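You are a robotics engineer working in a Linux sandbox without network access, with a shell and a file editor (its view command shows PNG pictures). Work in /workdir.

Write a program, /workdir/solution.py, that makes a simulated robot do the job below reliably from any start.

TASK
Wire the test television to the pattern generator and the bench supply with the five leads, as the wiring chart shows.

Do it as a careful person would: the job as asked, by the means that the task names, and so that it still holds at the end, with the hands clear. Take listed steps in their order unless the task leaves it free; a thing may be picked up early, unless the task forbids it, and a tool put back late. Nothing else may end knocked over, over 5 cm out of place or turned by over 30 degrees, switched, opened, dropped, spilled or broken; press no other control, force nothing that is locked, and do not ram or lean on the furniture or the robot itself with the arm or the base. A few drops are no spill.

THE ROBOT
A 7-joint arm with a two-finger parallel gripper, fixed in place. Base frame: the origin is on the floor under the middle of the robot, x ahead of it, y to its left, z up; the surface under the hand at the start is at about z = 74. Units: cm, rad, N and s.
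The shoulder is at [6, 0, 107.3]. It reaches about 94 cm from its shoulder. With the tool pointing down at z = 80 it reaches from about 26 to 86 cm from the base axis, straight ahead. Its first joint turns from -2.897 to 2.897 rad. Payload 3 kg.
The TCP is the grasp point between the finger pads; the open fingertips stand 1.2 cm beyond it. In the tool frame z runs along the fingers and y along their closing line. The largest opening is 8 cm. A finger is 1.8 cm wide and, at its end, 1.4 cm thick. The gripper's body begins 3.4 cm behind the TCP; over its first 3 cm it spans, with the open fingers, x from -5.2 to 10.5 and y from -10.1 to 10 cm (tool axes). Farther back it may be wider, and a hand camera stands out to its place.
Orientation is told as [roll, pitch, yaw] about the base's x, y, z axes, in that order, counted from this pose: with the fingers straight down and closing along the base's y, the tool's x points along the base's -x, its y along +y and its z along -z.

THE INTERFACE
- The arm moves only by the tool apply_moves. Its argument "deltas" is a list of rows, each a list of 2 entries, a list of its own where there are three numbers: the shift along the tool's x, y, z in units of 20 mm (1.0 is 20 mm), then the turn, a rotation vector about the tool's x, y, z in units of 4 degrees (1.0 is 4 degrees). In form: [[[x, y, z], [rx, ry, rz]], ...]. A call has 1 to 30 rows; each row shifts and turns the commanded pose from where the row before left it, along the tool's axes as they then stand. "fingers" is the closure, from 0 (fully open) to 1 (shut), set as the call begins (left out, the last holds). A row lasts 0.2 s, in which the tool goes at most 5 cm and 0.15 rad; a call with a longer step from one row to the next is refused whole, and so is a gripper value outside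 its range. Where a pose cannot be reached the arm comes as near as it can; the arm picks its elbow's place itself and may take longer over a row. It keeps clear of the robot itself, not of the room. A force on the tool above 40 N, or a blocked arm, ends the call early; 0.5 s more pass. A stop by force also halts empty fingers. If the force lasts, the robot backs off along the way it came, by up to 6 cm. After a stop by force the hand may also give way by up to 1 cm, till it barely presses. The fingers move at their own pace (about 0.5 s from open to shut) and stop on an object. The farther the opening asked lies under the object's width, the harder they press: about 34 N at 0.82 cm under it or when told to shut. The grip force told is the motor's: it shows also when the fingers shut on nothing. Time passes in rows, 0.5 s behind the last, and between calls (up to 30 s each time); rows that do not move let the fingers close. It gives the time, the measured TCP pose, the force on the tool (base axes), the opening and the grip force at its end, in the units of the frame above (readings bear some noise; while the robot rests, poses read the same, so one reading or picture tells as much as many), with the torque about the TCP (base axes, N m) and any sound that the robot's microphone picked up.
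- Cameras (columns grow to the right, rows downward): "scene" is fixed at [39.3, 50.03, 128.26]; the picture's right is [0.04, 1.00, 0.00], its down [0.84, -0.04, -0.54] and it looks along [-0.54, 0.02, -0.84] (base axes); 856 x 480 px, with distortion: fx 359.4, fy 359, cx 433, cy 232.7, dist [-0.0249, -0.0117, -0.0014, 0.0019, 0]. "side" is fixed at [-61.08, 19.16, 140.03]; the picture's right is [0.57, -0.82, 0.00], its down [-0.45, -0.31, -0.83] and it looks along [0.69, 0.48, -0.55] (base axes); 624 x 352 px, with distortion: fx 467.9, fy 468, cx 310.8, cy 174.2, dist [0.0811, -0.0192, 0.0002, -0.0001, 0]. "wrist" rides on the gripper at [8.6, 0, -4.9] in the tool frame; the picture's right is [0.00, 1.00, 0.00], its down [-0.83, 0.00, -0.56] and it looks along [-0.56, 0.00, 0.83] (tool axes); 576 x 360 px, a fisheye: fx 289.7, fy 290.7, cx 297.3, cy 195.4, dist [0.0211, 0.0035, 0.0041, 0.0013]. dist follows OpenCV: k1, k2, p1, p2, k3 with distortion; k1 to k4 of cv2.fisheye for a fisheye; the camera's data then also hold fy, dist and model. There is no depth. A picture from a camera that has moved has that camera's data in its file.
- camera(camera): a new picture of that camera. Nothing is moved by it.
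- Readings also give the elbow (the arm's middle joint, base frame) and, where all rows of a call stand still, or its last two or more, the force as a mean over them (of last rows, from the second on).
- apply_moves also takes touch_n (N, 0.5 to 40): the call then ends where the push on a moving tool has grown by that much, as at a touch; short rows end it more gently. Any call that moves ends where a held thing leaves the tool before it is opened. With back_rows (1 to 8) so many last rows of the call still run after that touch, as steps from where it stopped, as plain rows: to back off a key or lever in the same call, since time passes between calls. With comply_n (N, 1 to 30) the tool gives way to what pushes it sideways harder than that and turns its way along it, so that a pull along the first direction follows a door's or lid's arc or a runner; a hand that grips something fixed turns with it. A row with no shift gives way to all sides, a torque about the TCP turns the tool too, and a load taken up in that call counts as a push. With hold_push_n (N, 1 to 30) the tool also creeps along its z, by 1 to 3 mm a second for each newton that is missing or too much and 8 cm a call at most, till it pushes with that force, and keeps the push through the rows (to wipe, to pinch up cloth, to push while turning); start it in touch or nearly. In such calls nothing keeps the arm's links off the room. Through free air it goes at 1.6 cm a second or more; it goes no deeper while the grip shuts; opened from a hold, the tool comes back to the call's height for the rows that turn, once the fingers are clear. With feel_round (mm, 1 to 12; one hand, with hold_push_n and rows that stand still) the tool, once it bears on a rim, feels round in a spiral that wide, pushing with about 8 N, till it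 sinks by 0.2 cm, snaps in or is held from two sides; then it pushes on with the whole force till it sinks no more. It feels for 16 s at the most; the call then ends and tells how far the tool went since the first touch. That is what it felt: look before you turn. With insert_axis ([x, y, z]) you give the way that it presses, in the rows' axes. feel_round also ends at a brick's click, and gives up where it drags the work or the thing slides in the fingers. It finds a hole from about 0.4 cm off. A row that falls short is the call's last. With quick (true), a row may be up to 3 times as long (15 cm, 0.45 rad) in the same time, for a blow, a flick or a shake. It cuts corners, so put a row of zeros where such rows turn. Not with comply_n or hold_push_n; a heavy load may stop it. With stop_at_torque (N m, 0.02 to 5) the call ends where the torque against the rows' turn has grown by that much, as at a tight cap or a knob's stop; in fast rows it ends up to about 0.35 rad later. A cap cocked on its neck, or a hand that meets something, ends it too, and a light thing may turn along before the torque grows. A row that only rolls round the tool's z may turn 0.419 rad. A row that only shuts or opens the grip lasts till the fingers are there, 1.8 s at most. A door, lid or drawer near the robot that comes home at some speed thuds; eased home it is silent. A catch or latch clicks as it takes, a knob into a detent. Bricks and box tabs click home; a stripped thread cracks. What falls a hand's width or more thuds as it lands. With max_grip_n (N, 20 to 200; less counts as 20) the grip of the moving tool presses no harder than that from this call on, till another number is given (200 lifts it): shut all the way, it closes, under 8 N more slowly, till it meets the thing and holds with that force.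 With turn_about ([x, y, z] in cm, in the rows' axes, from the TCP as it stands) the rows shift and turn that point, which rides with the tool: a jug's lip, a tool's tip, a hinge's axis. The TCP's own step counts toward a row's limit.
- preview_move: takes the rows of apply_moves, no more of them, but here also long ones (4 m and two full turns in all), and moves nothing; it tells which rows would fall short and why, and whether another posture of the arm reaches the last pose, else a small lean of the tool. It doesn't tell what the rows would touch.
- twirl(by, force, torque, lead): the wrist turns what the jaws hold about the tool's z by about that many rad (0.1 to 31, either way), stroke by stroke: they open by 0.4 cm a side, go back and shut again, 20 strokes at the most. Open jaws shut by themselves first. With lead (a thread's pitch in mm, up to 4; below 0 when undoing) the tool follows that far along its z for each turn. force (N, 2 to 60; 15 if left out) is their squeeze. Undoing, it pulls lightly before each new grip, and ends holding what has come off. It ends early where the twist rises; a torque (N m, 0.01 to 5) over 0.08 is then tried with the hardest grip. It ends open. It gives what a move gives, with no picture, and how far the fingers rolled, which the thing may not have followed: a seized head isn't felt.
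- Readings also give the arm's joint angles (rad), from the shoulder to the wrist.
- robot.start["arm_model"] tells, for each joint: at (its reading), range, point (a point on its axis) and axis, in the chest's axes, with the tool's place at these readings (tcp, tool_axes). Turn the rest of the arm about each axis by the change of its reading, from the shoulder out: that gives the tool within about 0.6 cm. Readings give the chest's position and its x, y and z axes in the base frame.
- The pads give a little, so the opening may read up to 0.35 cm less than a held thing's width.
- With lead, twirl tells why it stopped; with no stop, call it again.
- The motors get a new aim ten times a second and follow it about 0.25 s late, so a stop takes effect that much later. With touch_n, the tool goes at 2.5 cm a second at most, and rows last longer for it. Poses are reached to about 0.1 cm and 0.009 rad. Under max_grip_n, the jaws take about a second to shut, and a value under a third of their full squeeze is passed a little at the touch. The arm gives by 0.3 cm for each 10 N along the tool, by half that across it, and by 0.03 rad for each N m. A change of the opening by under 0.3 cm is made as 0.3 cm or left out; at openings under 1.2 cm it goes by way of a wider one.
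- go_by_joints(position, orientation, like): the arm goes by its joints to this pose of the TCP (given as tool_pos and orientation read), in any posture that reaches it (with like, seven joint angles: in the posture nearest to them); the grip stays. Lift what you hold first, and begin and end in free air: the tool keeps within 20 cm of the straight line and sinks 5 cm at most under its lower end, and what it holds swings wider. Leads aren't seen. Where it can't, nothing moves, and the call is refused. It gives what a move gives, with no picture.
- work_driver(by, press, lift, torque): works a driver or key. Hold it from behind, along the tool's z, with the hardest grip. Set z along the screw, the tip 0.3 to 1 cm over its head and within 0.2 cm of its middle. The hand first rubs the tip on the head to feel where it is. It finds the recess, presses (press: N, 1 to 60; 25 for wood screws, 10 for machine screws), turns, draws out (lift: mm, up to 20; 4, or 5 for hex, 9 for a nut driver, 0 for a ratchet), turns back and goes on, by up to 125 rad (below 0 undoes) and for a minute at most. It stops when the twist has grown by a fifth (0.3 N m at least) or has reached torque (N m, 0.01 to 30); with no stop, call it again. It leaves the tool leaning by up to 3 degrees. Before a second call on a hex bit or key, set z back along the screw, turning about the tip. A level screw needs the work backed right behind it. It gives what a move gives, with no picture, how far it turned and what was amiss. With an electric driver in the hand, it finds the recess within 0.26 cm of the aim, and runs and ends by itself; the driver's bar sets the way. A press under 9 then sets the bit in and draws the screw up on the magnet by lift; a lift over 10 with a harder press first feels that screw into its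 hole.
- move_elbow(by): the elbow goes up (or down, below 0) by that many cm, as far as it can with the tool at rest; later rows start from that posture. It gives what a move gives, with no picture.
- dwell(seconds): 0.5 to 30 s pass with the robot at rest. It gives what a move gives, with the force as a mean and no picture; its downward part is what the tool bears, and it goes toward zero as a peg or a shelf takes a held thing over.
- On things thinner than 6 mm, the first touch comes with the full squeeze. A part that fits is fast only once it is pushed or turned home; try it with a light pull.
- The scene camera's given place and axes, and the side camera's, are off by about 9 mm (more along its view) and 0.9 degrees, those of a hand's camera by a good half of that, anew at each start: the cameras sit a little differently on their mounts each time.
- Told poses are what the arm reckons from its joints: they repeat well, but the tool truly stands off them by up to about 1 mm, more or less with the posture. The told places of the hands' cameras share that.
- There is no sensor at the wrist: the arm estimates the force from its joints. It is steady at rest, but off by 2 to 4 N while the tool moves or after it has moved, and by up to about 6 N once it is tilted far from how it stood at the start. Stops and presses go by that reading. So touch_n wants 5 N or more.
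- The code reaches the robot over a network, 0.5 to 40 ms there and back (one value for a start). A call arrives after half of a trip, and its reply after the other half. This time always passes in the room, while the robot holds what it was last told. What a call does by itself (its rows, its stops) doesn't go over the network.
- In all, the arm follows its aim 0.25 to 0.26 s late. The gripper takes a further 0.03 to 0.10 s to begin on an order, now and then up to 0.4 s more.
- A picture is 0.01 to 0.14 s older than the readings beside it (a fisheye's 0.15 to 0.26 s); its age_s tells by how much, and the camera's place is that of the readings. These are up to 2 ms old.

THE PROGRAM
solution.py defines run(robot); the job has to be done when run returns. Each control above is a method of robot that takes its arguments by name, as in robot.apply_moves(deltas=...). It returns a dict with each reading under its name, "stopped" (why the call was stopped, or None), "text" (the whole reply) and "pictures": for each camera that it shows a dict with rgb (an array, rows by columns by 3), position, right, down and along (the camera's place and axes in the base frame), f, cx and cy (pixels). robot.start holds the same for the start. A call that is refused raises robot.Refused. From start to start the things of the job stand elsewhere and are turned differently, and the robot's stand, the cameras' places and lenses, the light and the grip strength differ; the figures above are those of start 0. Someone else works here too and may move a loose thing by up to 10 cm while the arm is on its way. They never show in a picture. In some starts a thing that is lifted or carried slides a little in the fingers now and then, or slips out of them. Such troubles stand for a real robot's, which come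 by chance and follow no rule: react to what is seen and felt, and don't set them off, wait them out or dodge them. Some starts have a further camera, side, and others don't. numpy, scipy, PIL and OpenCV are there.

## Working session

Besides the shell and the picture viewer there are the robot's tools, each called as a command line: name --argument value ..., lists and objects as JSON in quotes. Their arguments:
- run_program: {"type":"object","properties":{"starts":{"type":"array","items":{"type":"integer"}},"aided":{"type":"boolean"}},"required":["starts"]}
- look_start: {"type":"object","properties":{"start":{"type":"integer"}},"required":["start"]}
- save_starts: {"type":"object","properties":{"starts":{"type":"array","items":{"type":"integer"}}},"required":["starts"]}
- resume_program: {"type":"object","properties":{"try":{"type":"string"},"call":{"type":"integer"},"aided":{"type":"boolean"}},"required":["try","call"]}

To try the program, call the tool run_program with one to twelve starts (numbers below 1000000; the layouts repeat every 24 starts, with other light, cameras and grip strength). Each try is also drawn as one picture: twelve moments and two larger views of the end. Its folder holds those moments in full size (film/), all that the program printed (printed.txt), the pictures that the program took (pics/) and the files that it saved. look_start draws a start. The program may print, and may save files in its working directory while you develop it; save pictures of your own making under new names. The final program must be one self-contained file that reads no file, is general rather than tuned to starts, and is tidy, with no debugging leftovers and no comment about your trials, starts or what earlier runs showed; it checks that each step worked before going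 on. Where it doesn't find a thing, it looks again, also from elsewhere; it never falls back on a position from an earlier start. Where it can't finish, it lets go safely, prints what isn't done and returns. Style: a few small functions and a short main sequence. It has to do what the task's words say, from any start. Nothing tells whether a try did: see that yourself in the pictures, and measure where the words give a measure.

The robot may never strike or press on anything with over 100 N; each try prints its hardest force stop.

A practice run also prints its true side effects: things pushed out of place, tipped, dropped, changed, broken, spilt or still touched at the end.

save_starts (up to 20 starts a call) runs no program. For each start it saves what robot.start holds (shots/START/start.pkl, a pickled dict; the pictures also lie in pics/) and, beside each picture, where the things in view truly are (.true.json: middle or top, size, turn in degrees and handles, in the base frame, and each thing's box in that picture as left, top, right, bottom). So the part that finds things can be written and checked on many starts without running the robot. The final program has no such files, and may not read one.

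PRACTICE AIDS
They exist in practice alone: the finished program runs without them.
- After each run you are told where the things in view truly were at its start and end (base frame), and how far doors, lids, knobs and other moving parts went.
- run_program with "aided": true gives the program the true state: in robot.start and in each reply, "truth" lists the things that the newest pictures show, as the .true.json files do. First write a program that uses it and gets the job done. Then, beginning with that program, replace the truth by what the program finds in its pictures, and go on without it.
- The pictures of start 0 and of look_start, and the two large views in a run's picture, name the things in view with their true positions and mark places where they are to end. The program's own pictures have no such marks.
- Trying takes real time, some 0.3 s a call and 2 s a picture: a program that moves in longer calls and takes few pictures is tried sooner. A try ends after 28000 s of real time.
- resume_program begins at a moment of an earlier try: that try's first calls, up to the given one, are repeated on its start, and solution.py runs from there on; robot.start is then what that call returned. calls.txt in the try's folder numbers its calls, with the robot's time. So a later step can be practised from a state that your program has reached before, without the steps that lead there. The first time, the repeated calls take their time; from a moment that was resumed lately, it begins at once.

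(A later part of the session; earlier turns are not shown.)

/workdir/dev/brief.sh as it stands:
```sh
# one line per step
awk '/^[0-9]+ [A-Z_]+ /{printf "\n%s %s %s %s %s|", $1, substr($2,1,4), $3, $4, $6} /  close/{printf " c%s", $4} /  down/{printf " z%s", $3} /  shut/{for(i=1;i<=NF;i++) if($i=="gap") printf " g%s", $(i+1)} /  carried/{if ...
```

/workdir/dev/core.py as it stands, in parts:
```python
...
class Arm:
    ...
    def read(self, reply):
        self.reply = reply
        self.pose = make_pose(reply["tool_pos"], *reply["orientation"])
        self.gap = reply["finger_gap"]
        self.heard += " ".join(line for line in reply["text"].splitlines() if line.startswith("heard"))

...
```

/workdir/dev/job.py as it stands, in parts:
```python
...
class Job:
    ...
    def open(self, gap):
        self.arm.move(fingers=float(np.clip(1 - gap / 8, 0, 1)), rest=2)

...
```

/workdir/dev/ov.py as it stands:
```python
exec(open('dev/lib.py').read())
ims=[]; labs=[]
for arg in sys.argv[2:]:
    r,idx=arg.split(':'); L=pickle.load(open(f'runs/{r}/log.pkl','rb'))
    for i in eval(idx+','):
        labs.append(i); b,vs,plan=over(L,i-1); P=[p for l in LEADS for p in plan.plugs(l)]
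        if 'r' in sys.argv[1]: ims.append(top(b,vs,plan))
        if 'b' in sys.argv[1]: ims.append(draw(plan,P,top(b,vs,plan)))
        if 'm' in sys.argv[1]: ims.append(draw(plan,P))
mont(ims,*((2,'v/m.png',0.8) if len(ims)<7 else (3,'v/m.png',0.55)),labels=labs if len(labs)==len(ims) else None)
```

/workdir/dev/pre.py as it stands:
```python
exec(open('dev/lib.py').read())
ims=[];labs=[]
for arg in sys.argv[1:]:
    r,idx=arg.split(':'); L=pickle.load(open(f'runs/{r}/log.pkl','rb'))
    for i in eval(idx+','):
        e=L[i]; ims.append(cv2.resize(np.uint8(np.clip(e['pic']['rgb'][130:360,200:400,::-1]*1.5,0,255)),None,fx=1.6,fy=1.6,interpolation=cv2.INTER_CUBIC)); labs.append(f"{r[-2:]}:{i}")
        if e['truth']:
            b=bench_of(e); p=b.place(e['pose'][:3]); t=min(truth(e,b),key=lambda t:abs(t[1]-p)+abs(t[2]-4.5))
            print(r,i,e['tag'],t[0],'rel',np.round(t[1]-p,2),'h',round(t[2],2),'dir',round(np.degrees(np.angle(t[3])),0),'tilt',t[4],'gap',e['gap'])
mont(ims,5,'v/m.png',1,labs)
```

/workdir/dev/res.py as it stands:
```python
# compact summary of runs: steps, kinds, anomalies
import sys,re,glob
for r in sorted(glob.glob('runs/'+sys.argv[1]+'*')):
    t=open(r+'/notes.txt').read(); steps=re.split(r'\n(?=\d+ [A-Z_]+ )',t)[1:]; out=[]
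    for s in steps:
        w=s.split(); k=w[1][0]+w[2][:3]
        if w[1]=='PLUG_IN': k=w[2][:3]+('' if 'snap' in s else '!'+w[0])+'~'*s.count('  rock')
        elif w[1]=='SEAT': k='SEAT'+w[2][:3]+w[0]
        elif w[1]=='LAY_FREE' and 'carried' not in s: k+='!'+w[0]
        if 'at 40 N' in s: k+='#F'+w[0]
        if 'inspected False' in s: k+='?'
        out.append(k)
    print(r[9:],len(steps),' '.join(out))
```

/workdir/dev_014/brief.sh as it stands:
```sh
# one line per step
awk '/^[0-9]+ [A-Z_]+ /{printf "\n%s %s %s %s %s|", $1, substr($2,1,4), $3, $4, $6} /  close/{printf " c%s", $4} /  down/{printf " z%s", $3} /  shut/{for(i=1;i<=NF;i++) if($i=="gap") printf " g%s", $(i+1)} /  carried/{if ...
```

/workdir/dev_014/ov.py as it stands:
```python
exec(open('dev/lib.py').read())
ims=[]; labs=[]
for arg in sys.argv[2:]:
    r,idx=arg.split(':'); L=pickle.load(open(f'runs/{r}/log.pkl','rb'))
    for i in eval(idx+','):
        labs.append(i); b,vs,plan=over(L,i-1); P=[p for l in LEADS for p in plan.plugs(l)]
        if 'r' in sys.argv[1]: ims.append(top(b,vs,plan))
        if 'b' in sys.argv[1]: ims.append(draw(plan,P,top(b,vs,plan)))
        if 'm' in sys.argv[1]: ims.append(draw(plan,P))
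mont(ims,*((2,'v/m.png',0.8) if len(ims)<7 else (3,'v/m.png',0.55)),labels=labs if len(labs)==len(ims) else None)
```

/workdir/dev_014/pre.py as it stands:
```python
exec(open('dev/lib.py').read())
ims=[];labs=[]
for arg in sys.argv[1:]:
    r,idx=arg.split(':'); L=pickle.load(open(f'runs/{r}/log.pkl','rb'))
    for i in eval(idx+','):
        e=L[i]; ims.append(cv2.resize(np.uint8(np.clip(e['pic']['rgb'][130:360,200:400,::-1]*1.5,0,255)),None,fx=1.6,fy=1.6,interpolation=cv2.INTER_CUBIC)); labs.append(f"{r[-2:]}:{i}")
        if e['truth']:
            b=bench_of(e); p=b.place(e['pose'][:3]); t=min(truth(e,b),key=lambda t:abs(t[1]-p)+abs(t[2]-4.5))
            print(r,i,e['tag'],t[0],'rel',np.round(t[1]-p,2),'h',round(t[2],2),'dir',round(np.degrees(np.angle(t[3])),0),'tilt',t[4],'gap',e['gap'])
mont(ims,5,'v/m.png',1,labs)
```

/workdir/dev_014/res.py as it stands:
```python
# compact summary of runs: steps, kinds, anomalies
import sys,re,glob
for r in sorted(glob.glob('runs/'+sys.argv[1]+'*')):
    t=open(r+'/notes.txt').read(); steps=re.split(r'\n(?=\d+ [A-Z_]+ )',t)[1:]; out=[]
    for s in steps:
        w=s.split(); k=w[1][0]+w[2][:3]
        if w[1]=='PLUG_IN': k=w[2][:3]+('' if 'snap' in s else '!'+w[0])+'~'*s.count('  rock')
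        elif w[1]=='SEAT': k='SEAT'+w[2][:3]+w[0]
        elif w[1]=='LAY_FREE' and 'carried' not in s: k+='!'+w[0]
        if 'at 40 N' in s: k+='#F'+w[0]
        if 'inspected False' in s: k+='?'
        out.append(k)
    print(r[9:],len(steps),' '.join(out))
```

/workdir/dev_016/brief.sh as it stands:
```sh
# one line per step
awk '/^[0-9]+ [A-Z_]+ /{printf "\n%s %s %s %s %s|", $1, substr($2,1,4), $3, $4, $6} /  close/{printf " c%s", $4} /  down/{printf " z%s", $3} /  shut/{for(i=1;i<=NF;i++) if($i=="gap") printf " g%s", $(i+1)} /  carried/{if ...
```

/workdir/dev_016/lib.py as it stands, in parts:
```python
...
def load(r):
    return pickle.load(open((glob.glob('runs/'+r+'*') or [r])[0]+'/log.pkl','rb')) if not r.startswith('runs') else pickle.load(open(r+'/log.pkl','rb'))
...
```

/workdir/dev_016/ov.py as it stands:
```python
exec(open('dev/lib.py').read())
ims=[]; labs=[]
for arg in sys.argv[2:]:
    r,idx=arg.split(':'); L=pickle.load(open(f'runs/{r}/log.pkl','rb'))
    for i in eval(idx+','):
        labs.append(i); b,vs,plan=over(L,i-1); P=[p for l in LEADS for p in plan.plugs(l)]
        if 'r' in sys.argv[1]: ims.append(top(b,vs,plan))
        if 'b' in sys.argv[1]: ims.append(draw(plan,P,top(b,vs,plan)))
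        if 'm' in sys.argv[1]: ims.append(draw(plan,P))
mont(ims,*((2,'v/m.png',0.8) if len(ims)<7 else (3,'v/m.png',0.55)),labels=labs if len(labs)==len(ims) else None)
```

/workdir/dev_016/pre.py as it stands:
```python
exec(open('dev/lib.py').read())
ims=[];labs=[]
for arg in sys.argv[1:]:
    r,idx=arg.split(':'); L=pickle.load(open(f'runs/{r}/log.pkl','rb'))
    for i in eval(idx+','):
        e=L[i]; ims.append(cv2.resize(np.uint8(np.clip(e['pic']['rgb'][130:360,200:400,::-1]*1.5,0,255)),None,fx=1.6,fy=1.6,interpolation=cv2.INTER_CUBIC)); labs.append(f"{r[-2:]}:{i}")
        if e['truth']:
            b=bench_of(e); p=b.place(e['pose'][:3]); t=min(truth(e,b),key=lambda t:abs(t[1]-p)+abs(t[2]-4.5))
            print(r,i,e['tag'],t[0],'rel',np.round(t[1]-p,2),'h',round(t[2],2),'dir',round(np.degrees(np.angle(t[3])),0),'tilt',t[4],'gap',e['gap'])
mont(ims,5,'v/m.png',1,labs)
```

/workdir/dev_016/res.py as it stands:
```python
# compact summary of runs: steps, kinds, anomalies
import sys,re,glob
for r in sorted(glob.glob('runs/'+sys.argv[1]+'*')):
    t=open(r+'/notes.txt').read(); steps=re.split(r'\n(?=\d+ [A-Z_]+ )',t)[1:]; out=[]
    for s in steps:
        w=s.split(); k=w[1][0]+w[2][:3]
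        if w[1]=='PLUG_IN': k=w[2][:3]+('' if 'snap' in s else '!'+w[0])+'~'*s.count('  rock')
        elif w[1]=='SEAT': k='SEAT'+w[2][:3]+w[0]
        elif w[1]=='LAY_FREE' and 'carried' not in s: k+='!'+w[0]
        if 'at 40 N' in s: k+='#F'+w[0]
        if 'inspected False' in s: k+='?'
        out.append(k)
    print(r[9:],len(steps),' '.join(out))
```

```bash
cd /workdir && python dev/res.py 022; sh dev/brief.sh runs/022_start94; sh dev/brief.sh runs/022_start95
```

```text
start84 17 Rbla Rwhi Rwhi Lblu Rbla blu whi red yel bla blu Lyel Lred bla whi red yel
start85 21 Rbla Lred Rwhi Lblu Rbla Lred Lbla Lyel Rwhi Rwhi red bla blu whi red yel yel Lbla whi blu bla
start86 19 Rwhi Rbla Lblu Lred Lbla Rwhi Lwhi Rbla whi blu red bla yel Lyel blu bla whi yel red
start87 60 Lblu Lred Rwhi Lwhi Rbla Rbla blu bla Rbla yel whi yel red Lbla whi!55 Lbla whi!63 Lwhi whi Lbla blu!80 red!83 red!86 blu!89 bla Lred!96 Lblu!99 red!102 blu!105 Lred!108 Lblu!111 blu!114 red!117 red!120 blu!123 blu!126 red!129 red!132 Lred!135 blu!137 Lblu!140 red!143 blu!146 red!149 blu!152 red!155 blu!158 red!161 red!164 blu!167 blu!170 Lred!173 red!175 blu!178 red!181 red!184 blu!187 red!190 blu!193 Lblu!196
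start88 23 Rbla Rbla Rwhi Lwhi Lblu Rbla Rbla Lred Lred Rwhi blu red yel Rwhi Rwhi whi Lbla blu bla whi red yel bla
start89 18 Rbla Rbla Rwhi Rwhi bla blu yel whi Lblu Lred Lbla Lwhi whi red yel red blu bla
start90 19 Rwhi Rbla Lblu Rbla red yel bla whi Lred Lblu Rbla blu blu yel Lred bla!59 whi red bla
start91 60 Rwhi Rbla#F13 Lblu Rbla Lred Lwhi Lblu Rbla blu red yel bla whi yel red Lbla whi blu bla!72 bla!75 bla!78 Lbla bla!88~~~ bla!92~~~ bla!96~~~ bla!100~~ bla!104 bla!107 Lbla bla!113 bla!116 bla!119 bla!122 bla!125 bla!128 bla!131 bla!134 bla!137 Lbla bla!143 bla!146 bla!149 bla!152 bla!155 bla!159 bla!164 bla!167 Lbla bla!173 bla!176 bla!179 bla!182 bla!185 bla!190 bla!193 bla!196 bla!199 bla!202 bla!205 bla!208
start92 16 Lblu Rbla Lblu Rbla blu yel red Lwhi yel Rbla bla whi red whi bla blu
start93 20 Rbla Rwhi Rbla Rwhi red Lwhi Lbla whi yel blu bla bla!45~ Lyel Lwhi blu!55 Lyel blu yel red whi
start94 39 Rbla Rwhi Rbla yel Lblu red Lwhi blu Rblu Lyel Lred Lbla whi bla Lyel Lwhi blu!60~~~ bla whi red yel blu? Lblu!88 Rblu SEATblu99 SEATblu99? Ryel Ryel Ryel Ryel Ryel Ryel Ryel Ryel Ryel Lyel!119 Lyel!121 Ryel yel
start95 20 Rwhi Rbla Rbla red yel bla Lblu Lwhi blu red whi yel Lbla blu whi!58? blu!65~~~ whi~~~ bla blu SEATblu87?

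11 RAKE black (23.1+8.3j) (-4.4-1.2j)| z1.53
13 RAKE white (-40.3+5.1j) (-7.1+0.8j)| z1.51
15 RAKE black (-27.5+4.3j) (-8.1+1j)| z1.5
17 PLUG yellow (21.5+27.2j) (-0.3+0j)| c0.99 z1.61 g1.19 SNAP (0.06+0.25j)
21 LAY_ blue (23.8+15.6j) (-0.3+0j)| c0.98 z1.63 g1.15
24 PLUG red (13.9+17.2j) (-0.3+0j)| c0.99 z1.54 g1.15 SNAP (0.07+0.21j)
28 LAY_ white (-40+8.1j) (-0.3-2.3j)| c0.98 z1.53 g1.19
31 PLUG blue (20.9+25.3j) (-0.3-0j)| c0.98 z1.61 g1.15 SNAP (0.06+0.08j)
35 RAKE blue (-24.6+9.3j) (-3.6+1.2j)| z1.85
37 LAY_ yellow (-32.1+23.5j) (-0.3+0j)| c0.99 z1.66 g1.19
40 LAY_ red (-37.1+14.2j) (-0.3+0j)| c0.99 z1.7 g1.15
43 LAY_ black (22.8+11.4j) (-0.3-0j)| c0.96 z1.8 g1.99
46 PLUG white (8.8+10.4j) (-0+0.6j)| c0.94 z2.02 g1.15 (0.06+0.53j) SNAP (0.09-0.07j)
50 PLUG black (21.1+23.2j) (-0.3-0j)| c0.95 z1.64 g2.03 (0.01+0.57j) SNAP (0.01+0.16j)
54 LAY_ yellow (-29.6+23.3j) (-0.3-0j)| c0.99 z1.76 g1.15
57 LAY_ white (-41+22.9j) (-0.3-0j)| c0.98 z1.87 g1.15
60 PLUG blue (-23.6+12.6j) (-0.8+0j)| c0.96 z2.04 g1.15 (0.02+0.89j) R0.08 (-0.1+0.94j) R-0.08 (-0.09+0.78j) R0.16 (0.11+0.93j)
64 PLUG black (-27.8+13.8j) (-0.3-0j)| c0.95 z1.65 g1.99 SNAP (0.11-0.12j)
68 PLUG white (-36.6+22.8j) (-0.3-0j)| c0.98 z1.58 g1.15 SNAP (0.06-0.23j)
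72 PLUG red (-36+17.5j) (-0.3+0j)| c0.98 z1.66 g1.15 SNAP (0.09-0.06j)
76 PLUG yellow (-28.5+26.2j) (-0.3+0j)| c0.99 z1.71 g1.19 SNAP (0.05-0.05j)
80 PLUG blue (-21.2+21.4j) (-0.3+0j)| c0.98 z1.64 g1.15 SNAP (0.08-0.1j)
88 LAY_ blue (-10.6+9.7j) (-0.3-0j)| c-0.0
93 RAKE blue (-10.7+1j) (-9.7+0.8j)| z1.81
99 SEAT blue supply 1.4| z5.21 g1.15 (-0.02+1.19j) R0.08 (0.17+1.18j) R-0.08 (-0.03+0.97j) R0.16 (-0.06+1.12j)
99 SEAT blue television 0.2| z5.21 g1.19 (0.09+0.1j) (0.07+0.05j) R0.08 (0.07+0.06j) (0.07-0.03j) R-0.08 (0.1-0.08j) (0.06-0.23j) R0.16 (0.08-0.04j) (0.07-0.05j)
101 RAKE yellow (5.3+8.8j) (0.5-1.2j)| z2.75
103 RAKE yellow (5.2+8.9j) (0.5-1.2j)| z2.76
105 RAKE yellow (5.3+8.9j) (0.5-1.2j)| z2.76
107 RAKE yellow (5.5+9.1j) (0.5-1.2j)| z2.78
109 RAKE yellow (5.3+8.9j) (0.5-1.2j)| z2.78
111 RAKE yellow (5.3+9j) (0.5-1.2j)| z2.78
113 RAKE yellow (5.3+8.9j) (0.5-1.2j)| z2.77
115 RAKE yellow (5.4+9.1j) (1.4-1.2j)| z2.73
117 RAKE yellow (5.4+9.1j) (0.5-1.2j)| z2.78
119 LAY_ yellow (5.3+8.9j) (-14-1.2j)| z1.85
121 LAY_ yellow (5.3+8.8j) (-10.1-1.8j)| z1.75
123 RAKE yellow (5.3+8.6j) (1.4-1.2j)| z2.14
125 PLUG yellow (5.4+10.5j) (-0.8-0j)| c0.98 z1.81 g1.15 SNAP (0.04+0.12j)

11 RAKE white (-38.1+7.4j) (-4.2+1.2j)| z1.5
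13 RAKE black (18.8+6.6j) (-4.4-1.2j)| z1.5
15 RAKE black (-31.5+2j) (-13.2+0.8j)| z1.86
17 PLUG red (23.1+24.7j) (-0.3-0j)| c0.99 z1.68 g1.15 SNAP (-0.09+0.09j)
21 PLUG yellow (23.4+17j) (-0.3+0j)| c0.99 z1.51 g1.15 SNAP (-0.06+0.11j)
25 PLUG black (-29+5.4j) (-0.3+0j)| c0.96 z1.59 g2.01 SNAP (0.08+0.75j)
29 LAY_ blue (26.2+12.1j) (-0.3+0j)| c0.98 z1.69 g1.13
32 LAY_ white (-38.2+11.9j) (-0.3+0j)| c0.98 z1.62 g1.14
35 PLUG blue (-26.4+14.2j) (-0.3-0j)| c0.96 z1.81 g1.11 (0.11+0.59j) SNAP (0.1-0.08j)
39 PLUG red (-32+24.3j) (-0.3-0j)| c0.98 z1.64 g1.13 SNAP (-0.02-0.03j)
43 PLUG white (-40.8+23.5j) (-0.3+0j)| c0.98 z1.63 g1.15 SNAP (-0.03-0.13j)
47 PLUG yellow (-27.2+29.2j) (-0.3-0j)| c0.99 z1.61 g1.15 SNAP (-0.03+0.02j)
51 LAY_ black (19.3+10.5j) (-0.3-0j)| c0.97 z1.64 g2.01
54 PLUG blue (24.2+20.4j) (-0.3+0j)| c0.98 z1.6 g1.16 SNAP (-0.09+0.05j)
58 PLUG white (8.7+11.8j) (-0.3+2.9j)| c0.88 z1.67 g1.15
65 PLUG blue (14.3+14.5j) (-0.3-0j)| c0.98 z1.65 g1.16 (0.06+1.02j) R0.08 (-0.16+1.01j) R-0.08 (-0.17+0.99j) R0.16 (-0.45+0.98j)
71 PLUG white (9.4+19.7j) (-0.3-0j)| c0.91 z1.63 g1.15 (-0.1+1.05j) R0.08 (0.04+0.85j) R-0.08 (-0.12+0.75j) R0.16 SNAP (0.02+0.31j)
75 PLUG black (16.8+25.6j) (-0.3-0j)| c0.95 z1.74 g2.01 SNAP (-0.07+0.36j)
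81 PLUG blue (19.6+12.4j) (-0.3+0j)| c0.98 z1.71 g1.13 SNAP (-0.09+0.17j)
87 SEAT blue supply 0.6| z5.34 g1.13 (-0.14+0.54j) (-0.12-0.06j) R0.08 (-0.13-0.16j) (-0.15-0.33j) R-0.08 (-0.1-0.4j) (-0.1-0.54j)
```

```bash
cd /workdir && awk '/^54 /,0' runs/022_start95/notes.txt | grep -v likeness | cut -c1-200; python dev/ov.py b 022_start95:54,58,65,71,75,81
```

```text
54 PLUG_IN blue (24.2+20.4j) grip (-0.3+0j) 1.62 0.17 2.2
  close (0.07-0.21j) -0.09 0.98
  down (23.9+20.2j) 1.6 F [0 1 1] gap 2.19 
  shut (23.9+20.2j) 1.6 F [0 1 1] gap 1.16 
  carried (18.5+8.8j) 8.53 F [1 2 0] gap 1.16 
  pre (18.5+3.3j) 5.22 F [0 1 0] gap 1.16 
  feel (18.5+2j) 5.43 F [ 1 -2 -2] gap 1.15 row 5: it sank and bears again, or is held from two sides;  heard: snap
  short (-0.09+0.05j)
t 476.6 bla(16,24)0.99 whi(9,12)0.98 
  options plug-whi9:2.2 lay_-bla16:11.2 plug-bla16:18.9 lay_-whi9:46.6
58 PLUG_IN white (8.7+11.8j) grip (-0.3+2.9j) 1.77 0.17 8
  close (0.01-0.1j) -0.41 0.88
  down (10+14.4j) 1.67 F [0 1 0] gap 7.98 
  shut (10+14.4j) 1.69 F [1 0 0] gap 1.15 
  carried (0.7+8.7j) 8.29 F [-7 12 -3] gap 1.16 
t 510.8 bla(16,25)0.98 whi(7,27)0.71 {'blue', 'white'}
  inspected False
t 524.6 blu(14,15)0.98 bla(16,25)0.97 whi(7,27)0.71 {'white'}
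  inspected True
  options plug-blu14:5.9 lay_-blu14:10.6 plug-bla16:13.9 plug-whi7:14.9 lay_-whi7:16.1 lay_-bla16:21.2
65 PLUG_IN blue (14.3+14.5j) grip (-0.3-0j) 1.62 0.17 2.2
  close (0.23+0.07j) -0.78 0.98
  down (14.2+15j) 1.65 F [1 2 0] gap 2.19 
  shut (14.2+15j) 1.65 F [1 2 0] gap 1.16 
  carried (18.4+9.2j) 8.51 F [ 0  0 -2] gap 1.16 
  pre (18.4+3.7j) 5.25 F [0 1 0] gap 1.16 
  feel (18.6+3.1j) 5.39 F [-5 -2 -3] gap 1.16 
  short (0.06+1.02j)
  rock 0.08
  feel (18.4+3.1j) 5.41 F [-9 -3 -2] gap 1.16 
  short (-0.16+1.01j)
  rock -0.08
  feel (18.4+3.1j) 5.88 F [-7 -2 -2] gap 1.16 
  short (-0.17+0.99j)
  rock 0.16
  feel (18.1+3j) 5.24 F [-4 -3  0] gap 1.16 
  short (-0.45+0.98j)
  elbow [0.525, 0.471, 0.55, 1.426, -0.138, 1.679, 0.295] None [-0.1   0.04 -0.1  -0.    0.    0.  ]
t 642.0 blu(19,12)0.98 bla(17,25)0.99 whi(9,20)0.99 
  options plug-whi9:2.8 plug-blu19:6.2 lay_-bla17:12.0 plug-bla17:19.6 lay_-whi9:45.0 lay_-blu19:49.4
71 PLUG_IN white (9.4+19.7j) grip (-0.3-0j) 1.62 0.17 2.2
  close (-0+0.01j) -0.9 0.91
  down (9.1+19.7j) 1.63 F [ 1 -1  0] gap 2.16 
  shut (9.1+19.7j) 1.6 F [0 0 0] gap 1.15 
  carried 8.8j 8.51 F [-1  1  0] gap 1.15 
  pre 3.7j 5.16 F [-2  1  0] gap 1.15 
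  feel (-0.1+2.9j) 5.68 F [-2  1 -2] gap 1.15 row 5: it sank and bears again, or is held from two sides; 
  short (-0.1+1.05j)
  rock 0.08
  feel 2.7j 5.42 F [ 0  0 -2] gap 1.17 row 5: it sank and bears again, or is held from two sides; 
  short (0.04+0.85j)
  rock -0.08
  feel (-0.1+2.6j) 5.46 F [-2  1 -2] gap 1.17 row 5: it sank and bears again, or is held from two sides; 
  short (-0.12+0.75j)
  rock 0.16
  feel 2.1j 5.26 F [-1 -1  0] gap 1.18 row 5: it sank and bears again, or is held from two sides;  heard: snap
  short (0.02+0.31j)
t 712.0 blu(19,12)0.98 bla(17,26)0.99 {'yellow'}
  inspected True
  options plug-bla17:4.6 plug-blu19:7.2 lay_-bla17:12.0 lay_-blu19:50.4
75 PLUG_IN black (16.8+25.6j) grip (-0.3-0j) 1.62 0.17 3.0
  close (-0.46-0.16j) 1.18 0.95
  down (16.6+25.4j) 1.74 F [1 1 0] gap 2.98 
  shut (16.6+25.4j) 1.73 F [1 0 0] gap 2.01 
  carried (11.1+8.7j) 8.55 F [-2  1  0] gap 2.01 
  pre (11+3.1j) 5.34 F [1 2 0] gap 2.01 
  feel (11+2.1j) 5.56 F [-1 -1  0] gap 2.0 row 5: it sank and bears again, or is held from two sides;  heard: snap
  short (-0.07+0.36j)
t 753.1 blu(20,12)0.98 {'yellow'}
  inspected True
  options plug-blu20:5.9 lay_-blu20:49.0
81 PLUG_IN blue (19.6+12.4j) grip (-0.3+0j) 1.62 0.17 2.2
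  close (0.29-0.06j) -0.13 0.98
  down (19.3+12.6j) 1.71 F [1 2 2] gap 2.2 
  shut (19.3+12.6j) 1.74 F [1 2 3] gap 1.13 
  carried (18.6+9j) 8.54 F [ 1  0 -1] gap 1.13 
  pre (18.5+3.5j) 5.43 F [0 2 0] gap 1.13 
  feel (18.5+2.1j) 5.4 F [-1 -1 -2] gap 1.13 row 5: it sank and bears again, or is held from two sides;  heard: snap
  short (-0.09+0.17j)
87 SEAT blue supply grip 0.6
  down (18.6+2.5j) 5.34 F [0 1 1] gap 2.16 
  shut (18.5+2.6j) 5.35 F [3 1 1] gap 1.13 
  feel (18.4+2.5j) 5.7 F [-6 -7 -8] gap 1.14 
  short (-0.14+0.54j)
  more (18.5+1.8j) 5.58 F [-16 -23  -3] gap 1.15 
  short (-0.12-0.06j)
  rock 0.08
  feel (18.4+1.8j) 5.69 F [ 0 -1 -2] gap 1.15 row 5: it sank and bears again, or is held from two sides; 
  short (-0.13-0.16j)
  more (18.4+1.6j) 5.52 F [-2  0  0] gap 1.15 row 12: F changed by as much as was ask
  short (-0.15-0.33j)
  rock -0.08
  feel (18.5+1.5j) 5.66 F [ -5 -10   6] gap 1.15 
  short (-0.1-0.4j)
  more (18.5+1.4j) 5.51 F [-3 -3  1] gap 1.15 row 11: F passed its limit at 43 N (the
  short (-0.1-0.54j)
  inspected False
  inspected True
```

View /workdir/v/m.png

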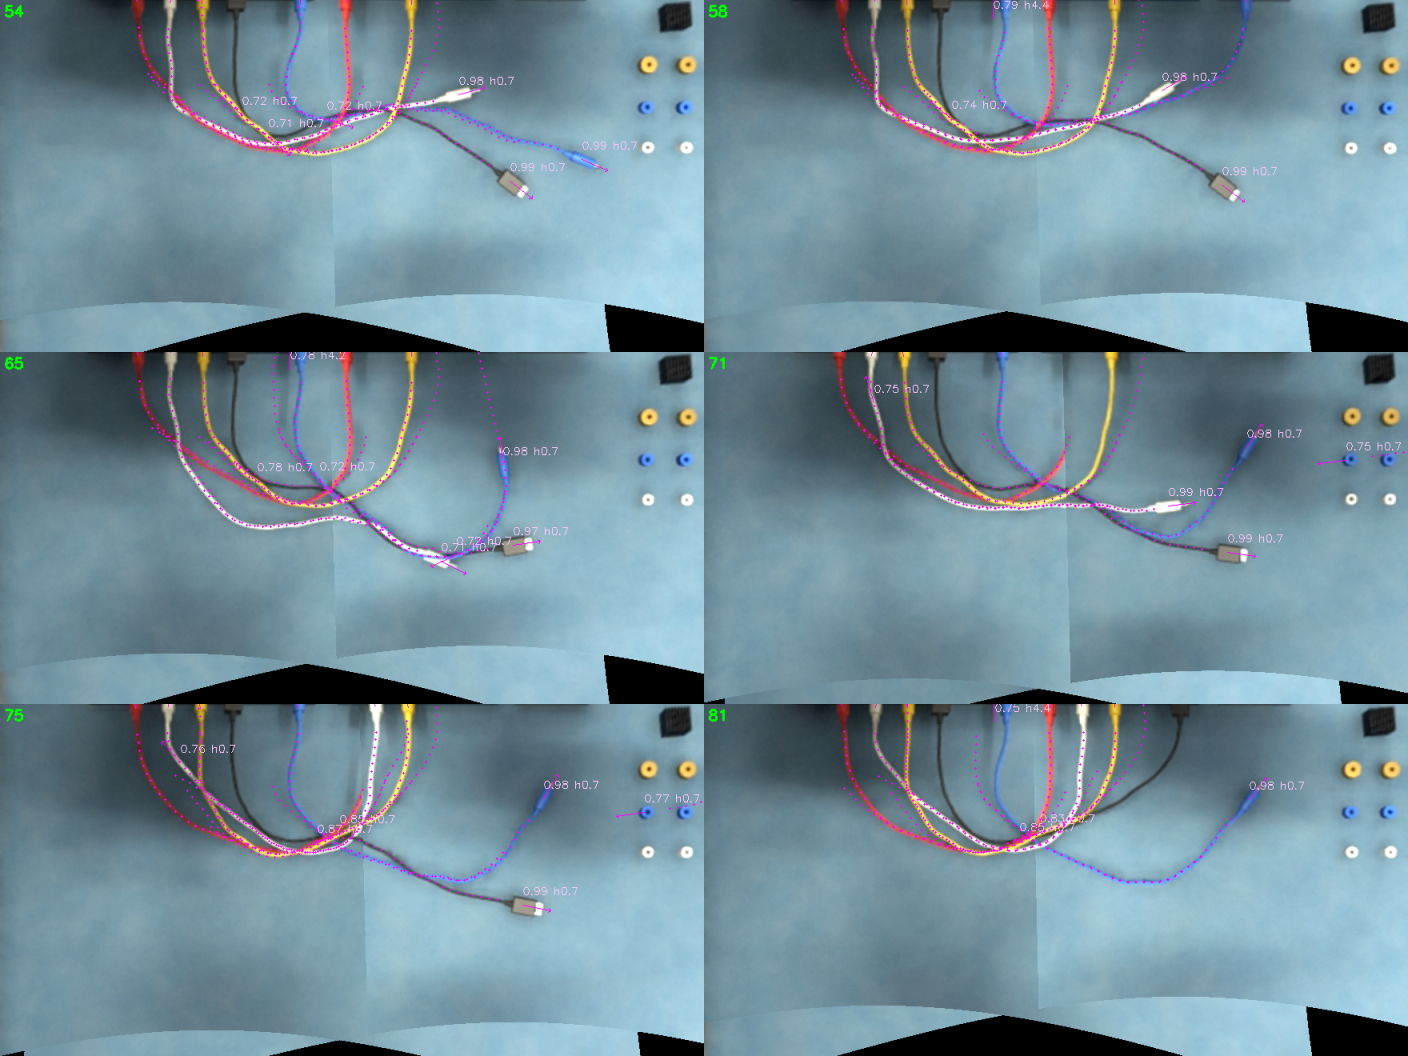

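```bash
cd /workdir && python - <<'E'
import pickle
for r in ('022_start95','022_start94','022_start93'):
    L=pickle.load(open(f'runs/{r}/log.pkl','rb'))
    print(r,[(i,e['tag']) for i,e in enumerate(L) if e['tag']=='plug_in'])
E
python dev/pre.py 022_start95:55,66,72,82,48 022_start94:32,61,81,47,69
```

```text
022_start95 [(18, 'plug_in'), (22, 'plug_in'), (26, 'plug_in'), (36, 'plug_in'), (40, 'plug_in'), (44, 'plug_in'), (48, 'plug_in'), (55, 'plug_in'), (68, 'plug_in'), (72, 'plug_in'), (78, 'plug_in'), (84, 'plug_in')]
022_start94 [(18, 'plug_in'), (25, 'plug_in'), (32, 'plug_in'), (47, 'plug_in'), (51, 'plug_in'), (61, 'plug_in'), (65, 'plug_in'), (69, 'plug_in'), (73, 'plug_in'), (77, 'plug_in'), (83, 'plug_in'), (126, 'plug_in')]
022_start93 [(20, 'plug_in'), (30, 'plug_in'), (34, 'plug_in'), (38, 'plug_in'), (42, 'plug_in'), (46, 'plug_in'), (62, 'plug_in'), (66, 'plug_in'), (70, 'plug_in'), (74, 'plug_in')]
```

View /workdir/v/m.png

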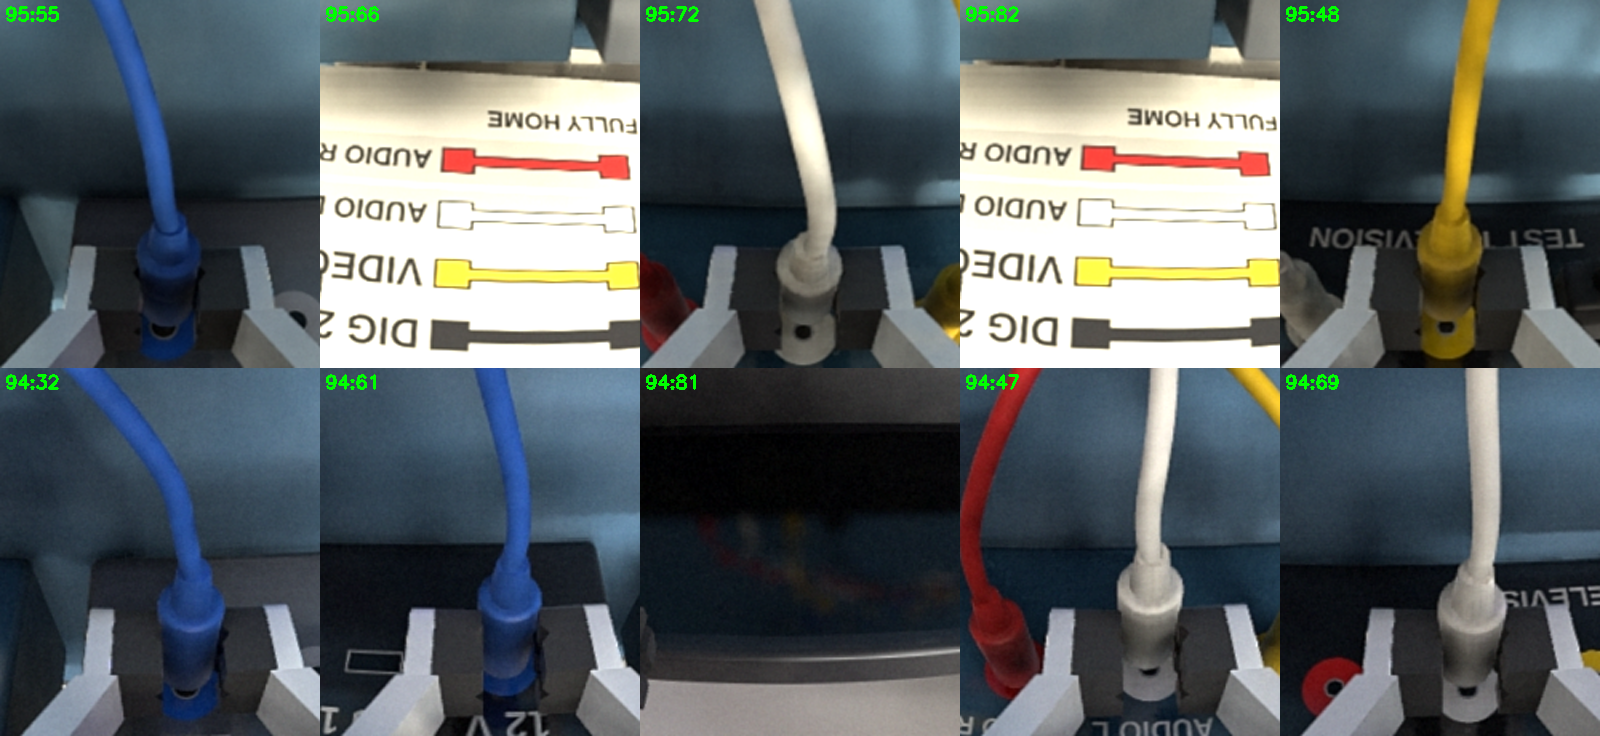

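```bash
cd /workdir && python dev/pre.py 022_start95:55,68,84,36,72 022_start94:32,61,83,47,69; awk '/^57 /,/^101 /' runs/022_start94/notes.txt | grep -v likeness | cut -c1-170
```

```text
57 LAY_FREE white (-41+22.9j) grip (-0.3-0j) 1.62 0.17 2.2
  close (-0.01-0.12j) 0.42 0.98
  down (-40.9+22.7j) 1.87 F [1 1 1] gap 2.2 
  shut (-40.9+22.6j) 1.87 F [0 1 0] gap 1.15 
  target (-35.7+22.9j) 157.5
  carried (-35.9+22.8j) 8.78 F [ 0  0 -1] gap 1.15 
t 534.4 blu(-24,13)0.99 bla(-28,14)0.95 yel(-28,26)0.99 whi(-36,23)0.98 red(-36,17)0.99 
  options plug-blu-24:8.2 lay_-bla-28:9.7 lay_-blu-24:12.2 lay_-red-36:13.5 lay_-whi-36:20.0 plug-bla-28:31.0 plug-red-36:36.1 plug-whi-36:40.5
60 PLUG_IN blue (-23.6+12.6j) grip (-0.8+0j) 1.77 0.17 2.2
  close (0.02-0.03j) -0.48 0.96
  down (-23+12.8j) 2.04 F [0 0 0] gap 2.2 
  shut (-23+12.8j) 2.05 F [0 0 0] gap 1.15 
  carried (-12.2+9.2j) 8.77 F [ 2 -2  0] gap 1.15 
  pre (-12.3+3.6j) 6.17 F [ 0  0 -2] gap 1.15 
  feel (-12.2+3.1j) 6.21 F [-6  1 -2] gap 1.15 
  short (0.02+0.89j)
  rock 0.08
  feel (-12.3+3.2j) 6.08 F [-8  1  2] gap 1.15 
  short (-0.1+0.94j)
  rock -0.08
  feel (-12.3+3j) 6.49 F [-6 -3  0] gap 1.15 
  short (-0.09+0.78j)
  rock 0.16
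  feel (-12.1+3.1j) 5.81 F [-6 -1 -1] gap 1.15 
  short (0.11+0.93j)
  elbow [-0.033, 0.515, -0.559, 1.374, 0.059, 1.644, -0.581] None [ 0.04  0.09 -0.04 -0.   -0.   -0.  ]
t 651.2 blu(-20,23)0.99 bla(-28,14)0.98 yel(-28,26)0.99 whi(-36,23)0.99 red(-36,17)0.99 
  options plug-bla-28:2.4 plug-blu-20:3.6 lay_-red-36:13.4 lay_-whi-36:20.5 plug-red-36:21.0 plug-yel-28:26.0 plug-whi-36:26.0 lay_-blu-20:46.1
64 PLUG_IN black (-27.8+13.8j) grip (-0.3-0j) 1.62 0.17 3.0
  close (-0.09+0.02j) 1.36 0.95
  down (-27.6+13.8j) 1.65 F [1 0 0] gap 3.04 
  shut (-27.6+13.8j) 1.64 F [1 0 0] gap 1.99 
  carried (-19.7+8.9j) 8.4 F [ 0  0 -1] gap 2.03 
  pre (-19.7+3.3j) 5.48 F [1 0 1] gap 2.03 
  feel (-19.5+1.7j) 5.54 F [0 0 0] gap 2.03 row 5: it sank and bears again, or is held from two sides;  heard: snap
  short (0.11-0.12j)
t 684.2 blu(-20,23)0.99 yel(-29,26)0.99 whi(-37,23)0.99 red(-36,17)0.99 
  options plug-whi-37:0.5 plug-yel-29:0.9 plug-blu-20:2.6 plug-red-36:6.0 lay_-red-36:13.4 lay_-whi-37:20.0 lay_-blu-20:45.0 lay_-yel-29:61.5
68 PLUG_IN white (-36.6+22.8j) grip (-0.3-0j) 1.62 0.17 2.2
  close (0.12-0.08j) 0.49 0.98
  down (-36.3+22.6j) 1.58 F [0 0 1] gap 2.24 
  shut (-36.3+22.6j) 1.58 F [0 0 1] gap 1.15 
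  carried (-27.1+8.9j) 8.53 F [-1 -1  1] gap 1.15 
  pre (-27.1+3.7j) 5.39 F [ 1  0 -1] gap 1.15 
  feel (-26.9+1.7j) 5.44 F [2 0 0] gap 1.15 row 5: it sank and bears again, or is held from two sides;  heard: snap
  short (0.06-0.23j)
t 719.8 blu(-20,23)0.99 yel(-28,26)0.99 red(-36,17)0.99 
  options plug-red-36:0.7 plug-yel-28:1.1 plug-blu-20:2.7 lay_-blu-20:45.1 lay_-red-36:49.1 lay_-yel-28:61.7
72 PLUG_IN red (-36+17.5j) grip (-0.3+0j) 1.62 0.17 2.2
  close (0.09+0.07j) 0.03 0.98
  down (-35.7+17.3j) 1.66 F [0 0 0] gap 2.2 
  shut (-35.7+17.3j) 1.66 F [-1  0  0] gap 1.15 
  carried (-30.7+8.8j) 8.49 F [ 2 -1  0] gap 1.15 
  pre (-30.6+3.7j) 5.52 F [ 1  0 -1] gap 1.15 
  feel (-30.6+1.8j) 5.53 F [-3  0  1] gap 1.15 row 5: it sank and bears again, or is held from two sides;  heard: snap
  short (0.09-0.06j)
  elbow [-0.429, 0.325, 0.635, 1.639, -0.11, 1.614, 0.232] None [ 0.09 -0.1   0.06  0.    0.    0.  ]
t 755.6 blu(-20,23)0.99 yel(-28,26)0.99 
  options plug-yel-28:0.8 plug-blu-20:2.6 lay_-blu-20:45.0 lay_-yel-28:61.4
76 PLUG_IN yellow (-28.5+26.2j) grip (-0.3+0j) 1.62 0.17 2.2
  close (0.03+0.05j) 0.52 0.99
  down (-28.3+26.3j) 1.71 F [0 0 1] gap 2.17 
  shut (-28.3+26.4j) 1.7 F [1 0 0] gap 1.19 
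  carried (-23.3+8.8j) 8.52 F [ 2 -2  0] gap 1.19 
  pre (-23.3+3.8j) 5.53 F [2 1 2] gap 1.19 
  feel (-23.3+1.8j) 5.4 F [ 0  1 -2] gap 1.15 row 5: it sank and bears again, or is held from two sides;  heard: snap
  short (0.05-0.05j)
  elbow [-0.283, 0.297, 0.464, 1.646, -0.063, 1.606, 0.199] None [ 0.07  0.02 -0.06 -0.   -0.   -0.  ]
t 790.9 blu(-21,21)0.99 {'yellow'}
  inspected True
  options plug-blu-21:3.9 lay_-blu-21:46.3
80 PLUG_IN blue (-21.2+21.4j) grip (-0.3+0j) 1.62 0.17 2.2
  close (-0.02-0.02j) -0.54 0.98
  down (-21.1+21.1j) 1.64 F [1 1 2] gap 2.2 
  shut (-21.1+21.1j) 1.65 F [1 1 2] gap 1.15 
  carried (-12.3+8.8j) 8.52 F [ 2 -1  0] gap 1.15 
  pre (-12.3+3.3j) 5.57 F [ 1 -1  0] gap 1.15 
  feel (-12.1+1.8j) 5.51 F [-2  0 -2] gap 1.15 row 5: it sank and bears again, or is held from two sides;  heard: snap
  short (0.08-0.1j)
  inspected False
t 838.0 blu(-11,10)0.75 {'blue'}
  inspected True
  options lay_-blu-11:5.9
88 LAY_FREE blue (-10.6+9.7j) grip (-0.3-0j) 1.65 0 2.2
  close (-0.88-0.81j) 13.71 -0.0
t 855.9 blu(-11,1)0.78 {'blue'}
  inspected True
  options rake-blu-11:4.9 lay_-blu-11:37.3
93 RAKE blue (-10.7+1j) grip (-9.7+0.8j) 1.5 0.35 10.89
  down (-9.9+10.7j) 1.81 F [-1  1  4] gap 0.0 row 4: F changed by as much as was aske
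  raked (-9.4+20.8j) 2.08 F [22 12  4] gap 0.0 
  elbow [-1.101, 0.168, 0.778, 2.592, -0.047, 0.141, -0.302] None [-0.05 -0.06 -0.03  0.    0.   -0.  ]
  elbow [-0.576, 0.274, 0.859, 1.758, -0.101, 1.567, 0.323] None [-0.08  0.07 -0.1  -0.01 -0.   -0.  ]
t 884.9 blu(4,13)0.79 {'blue', 'yellow'}
  elbow [-0.342, 0.534, 0.513, 1.468, -0.274, 1.211, 0.204] None [ 0.01  0.12 -0.03 -0.    0.    0.  ]
99 SEAT blue supply grip 1.4
  down (18.5+3.2j) 5.21 F [-2  0  0] gap 2.17 
  shut (18.5+3.2j) 5.21 F [-2  1  0] gap 1.15 
  feel (18.5+3j) 5.2 F [-7  0  1] gap 1.15 
  short (-0.02+1.19j)
  rock 0.08
  feel (18.7+3j) 5.16 F [-1 -1  0] gap 1.15 row 5: it sank and bears again, or is held from two sides; 
  short (0.17+1.18j)
  rock -0.08
  feel (18.5+2.8j) 5.52 F [ 0 -1 -1] gap 1.15 row 5: it sank and bears again, or is held from two sides; 
  short (-0.03+0.97j)
  rock 0.16
  feel (18.5+2.9j) 5.3 F [-1  1  0] gap 1.15 row 5: it sank and bears again, or is held from two sides; 
  short (-0.06+1.12j)
99 SEAT blue television grip 0.2
  down (-12.2+2.1j) 5.21 F [1 0 0] gap 2.06 
  shut (-12.2+2.1j) 5.21 F [0 0 0] gap 1.19 
  feel (-12.1+2j) 5.26 F [-1 -2 -1] gap 1.19 row 5: it sank and bears again, or is held from two sides; 
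  short (0.09+0.1j)
  more (-12.1+1.9j) 5.15 F [-2 -1  0] gap 1.19 row 10: F changed by as much as was ask
  short (0.07+0.05j)
  rock 0.08
  feel (-12.1+1.9j) 5.21 F [-11   2   0] gap 1.19 
  short (0.07+0.06j)
  more (-12.1+1.8j) 5.19 F [-3  0  2] gap 1.19 row 11: F changed by as much as was ask
  short (0.07-0.03j)
  rock -0.08
  feel (-12.1+1.8j) 5.52 F [-3  0 -3] gap 1.19 row 5: it sank and bears again, or is held from two sides; 
  short (0.1-0.08j)
  more (-12.1+1.6j) 5.26 F [-2 -1 -2] gap 1.19 row 11: F changed by as much as was ask
  short (0.06-0.23j)
  rock 0.16
  feel (-12.1+1.8j) 5.02 F [-5  0 -2] gap 1.19 
  short (0.08-0.04j)
  more (-12.1+1.8j) 5.05 F [-7  0  0] gap 1.19 row 10: F changed by as much as was ask
  short (0.07-0.05j)
  inspected False
t 1046.6 yel(5,9)0.99 
  options rake-yel5:3.1 lay_-yel5:39.1
101 RAKE yellow (5.3+8.8j) grip (0.5-1.2j) 1.5 0.35 3.05
```

View /workdir/v/m.png

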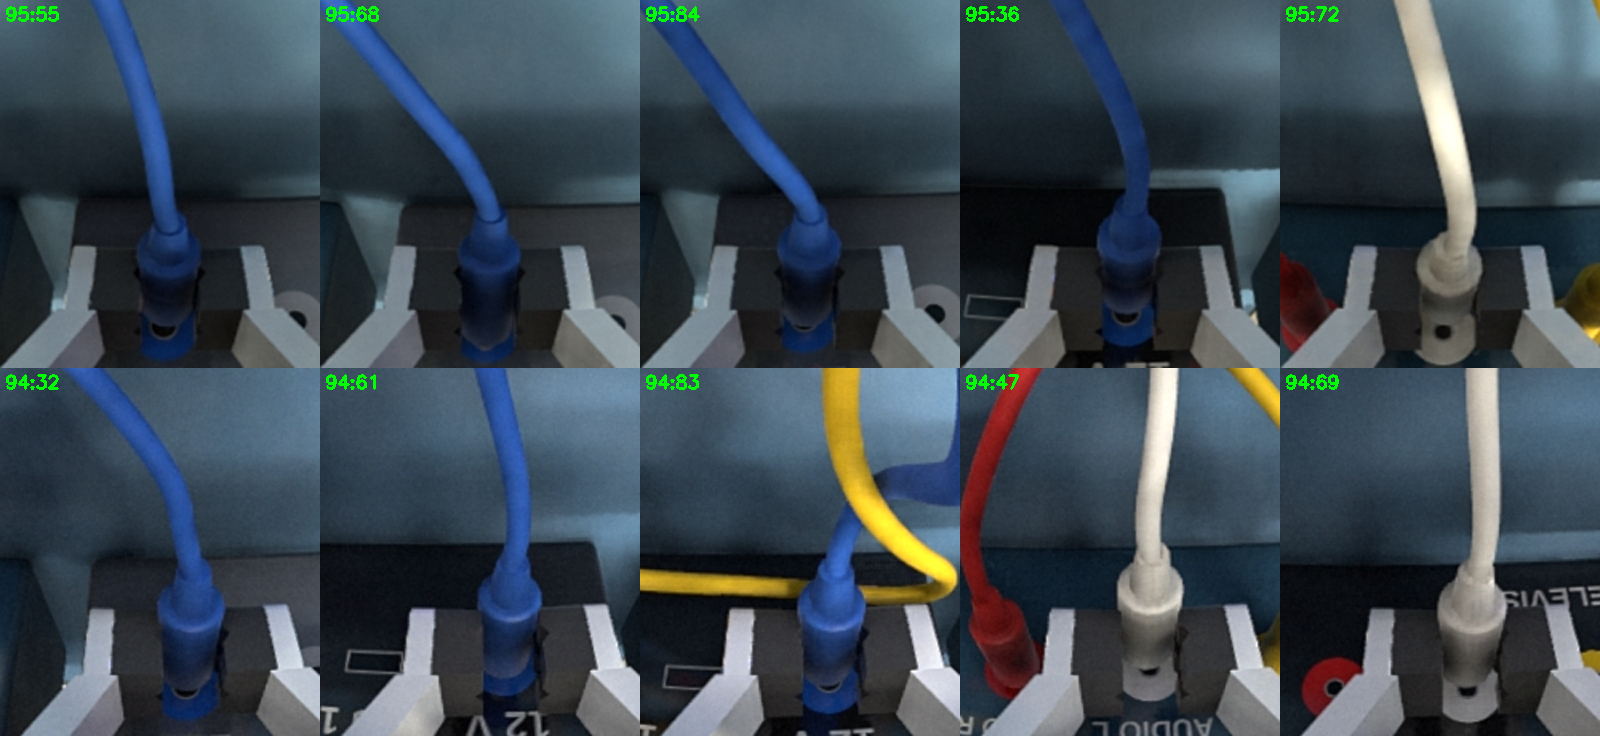

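```bash
cd /workdir && cat > dev/t12.py <<'E'
import re,glob,sys,numpy as np
rows=[]
for r in sorted(sum((glob.glob('runs/'+p+'*') for p in sys.argv[1:]),[])):
    t=open(r+'/notes.txt').read()
    for s in re.split(r'\n(?=\d+ [A-Z_]+ )',t)[1:]:
        w=s.split('\n')[0].split()
        if w[1]!='PLUG_IN' or '  pre' not in s: continue
        z=lambda tag: float(re.search(r'  %s \S+ (\S+) F'%tag,s).group(1))
        shorts=[complex(x.strip('()')) for x in re.findall(r'  short (\S+)',s)]
        rows.append((r[5:],w[0],w[2],float(w[-3]),z('shut'),z('carried'),z('pre'),s.count('  rock'),'snap' in s,shorts))
a=np.array([(r[4]-r[3],r[5]-8.5,r[6]-r[4]-3.85) for r in rows]); print(len(rows),'mean',a.mean(0),'sd',a.std(0),'max',abs(a).max(0))
for r,x in zip(rows,a):
    if r[7] or not r[8]: print(r[0],r[1],r[2],np.round(x,2),r[8],' '.join('%.2f'%v.imag for v in r[9]))
E
python dev/t12.py 014 016 017 022
```

```text
450 mean [ 0.00688889  0.0016     -0.01906667] sd [0.07780095 0.06937576 0.14104537] max [0.32 0.28 0.52]
014_start40 23 yellow [-0.05 -0.02  0.06] True 0.83 0.71 0.59 0.09
014_start41 73 black [-0.01 -0.05 -0.14] True 0.35 0.34 0.05
016_start50 61 black [-0.01  0.   -0.01] False 0.48 0.39 0.48 0.47 0.31 0.29 0.55 0.53
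017_start60 52 black [ 0.02 -0.02 -0.29] True 0.60 0.56 0.66 0.63 -0.26
017_start64 65 black [-0.04 -0.1  -0.22] True 0.53 0.32 0.24
017_start65 55 white [-0.09 -0.08 -0.03] False 1.39 -0.77 -0.78
017_start65 59 blue [0.12 0.11 0.17] False 0.53 0.09 0.06 0.04 -0.19 -0.42
017_start68 63 white [-0.03  0.04  0.02] True 0.33 0.05 -0.07
017_start69 62 white [ 0.14 -0.02 -0.13] True 0.80 0.49 0.16
017_start70 96 blue [-0.05 -0.07 -0.08] True 0.76 0.35
022_start90 59 black [0.23 0.03 0.3 ] False 
022_start91 88 black [-0.19 -0.26 -0.38] False 0.50 0.47 0.64 0.56 0.49 0.40 0.49 0.38
022_start91 92 black [-0.01 -0.04 -0.24] False 0.68 0.66 0.80 0.59 0.33 0.65 0.58
022_start91 96 black [-0.21 -0.16 -0.26] False 0.36 0.28 0.43 0.38 0.25 0.04 0.29 0.15
022_start91 100 black [ 0.07  0.04 -0.12] False 0.17 0.12 0.36 -0.27 -0.41 -0.42
022_start91 155 black [-0.07  0.07 -0.1 ] False 0.76
022_start93 45 black [-0.05 -0.02 -0.02] False 0.61 0.37 0.28
022_start94 60 blue [0.28 0.27 0.27] False 0.89 0.94 0.78 0.93
022_start95 65 blue [ 0.03  0.01 -0.25] False 1.02 1.01 0.99 0.98
022_start95 71 white [-0.02  0.01 -0.29] True 1.05 0.85 0.75 0.31
```

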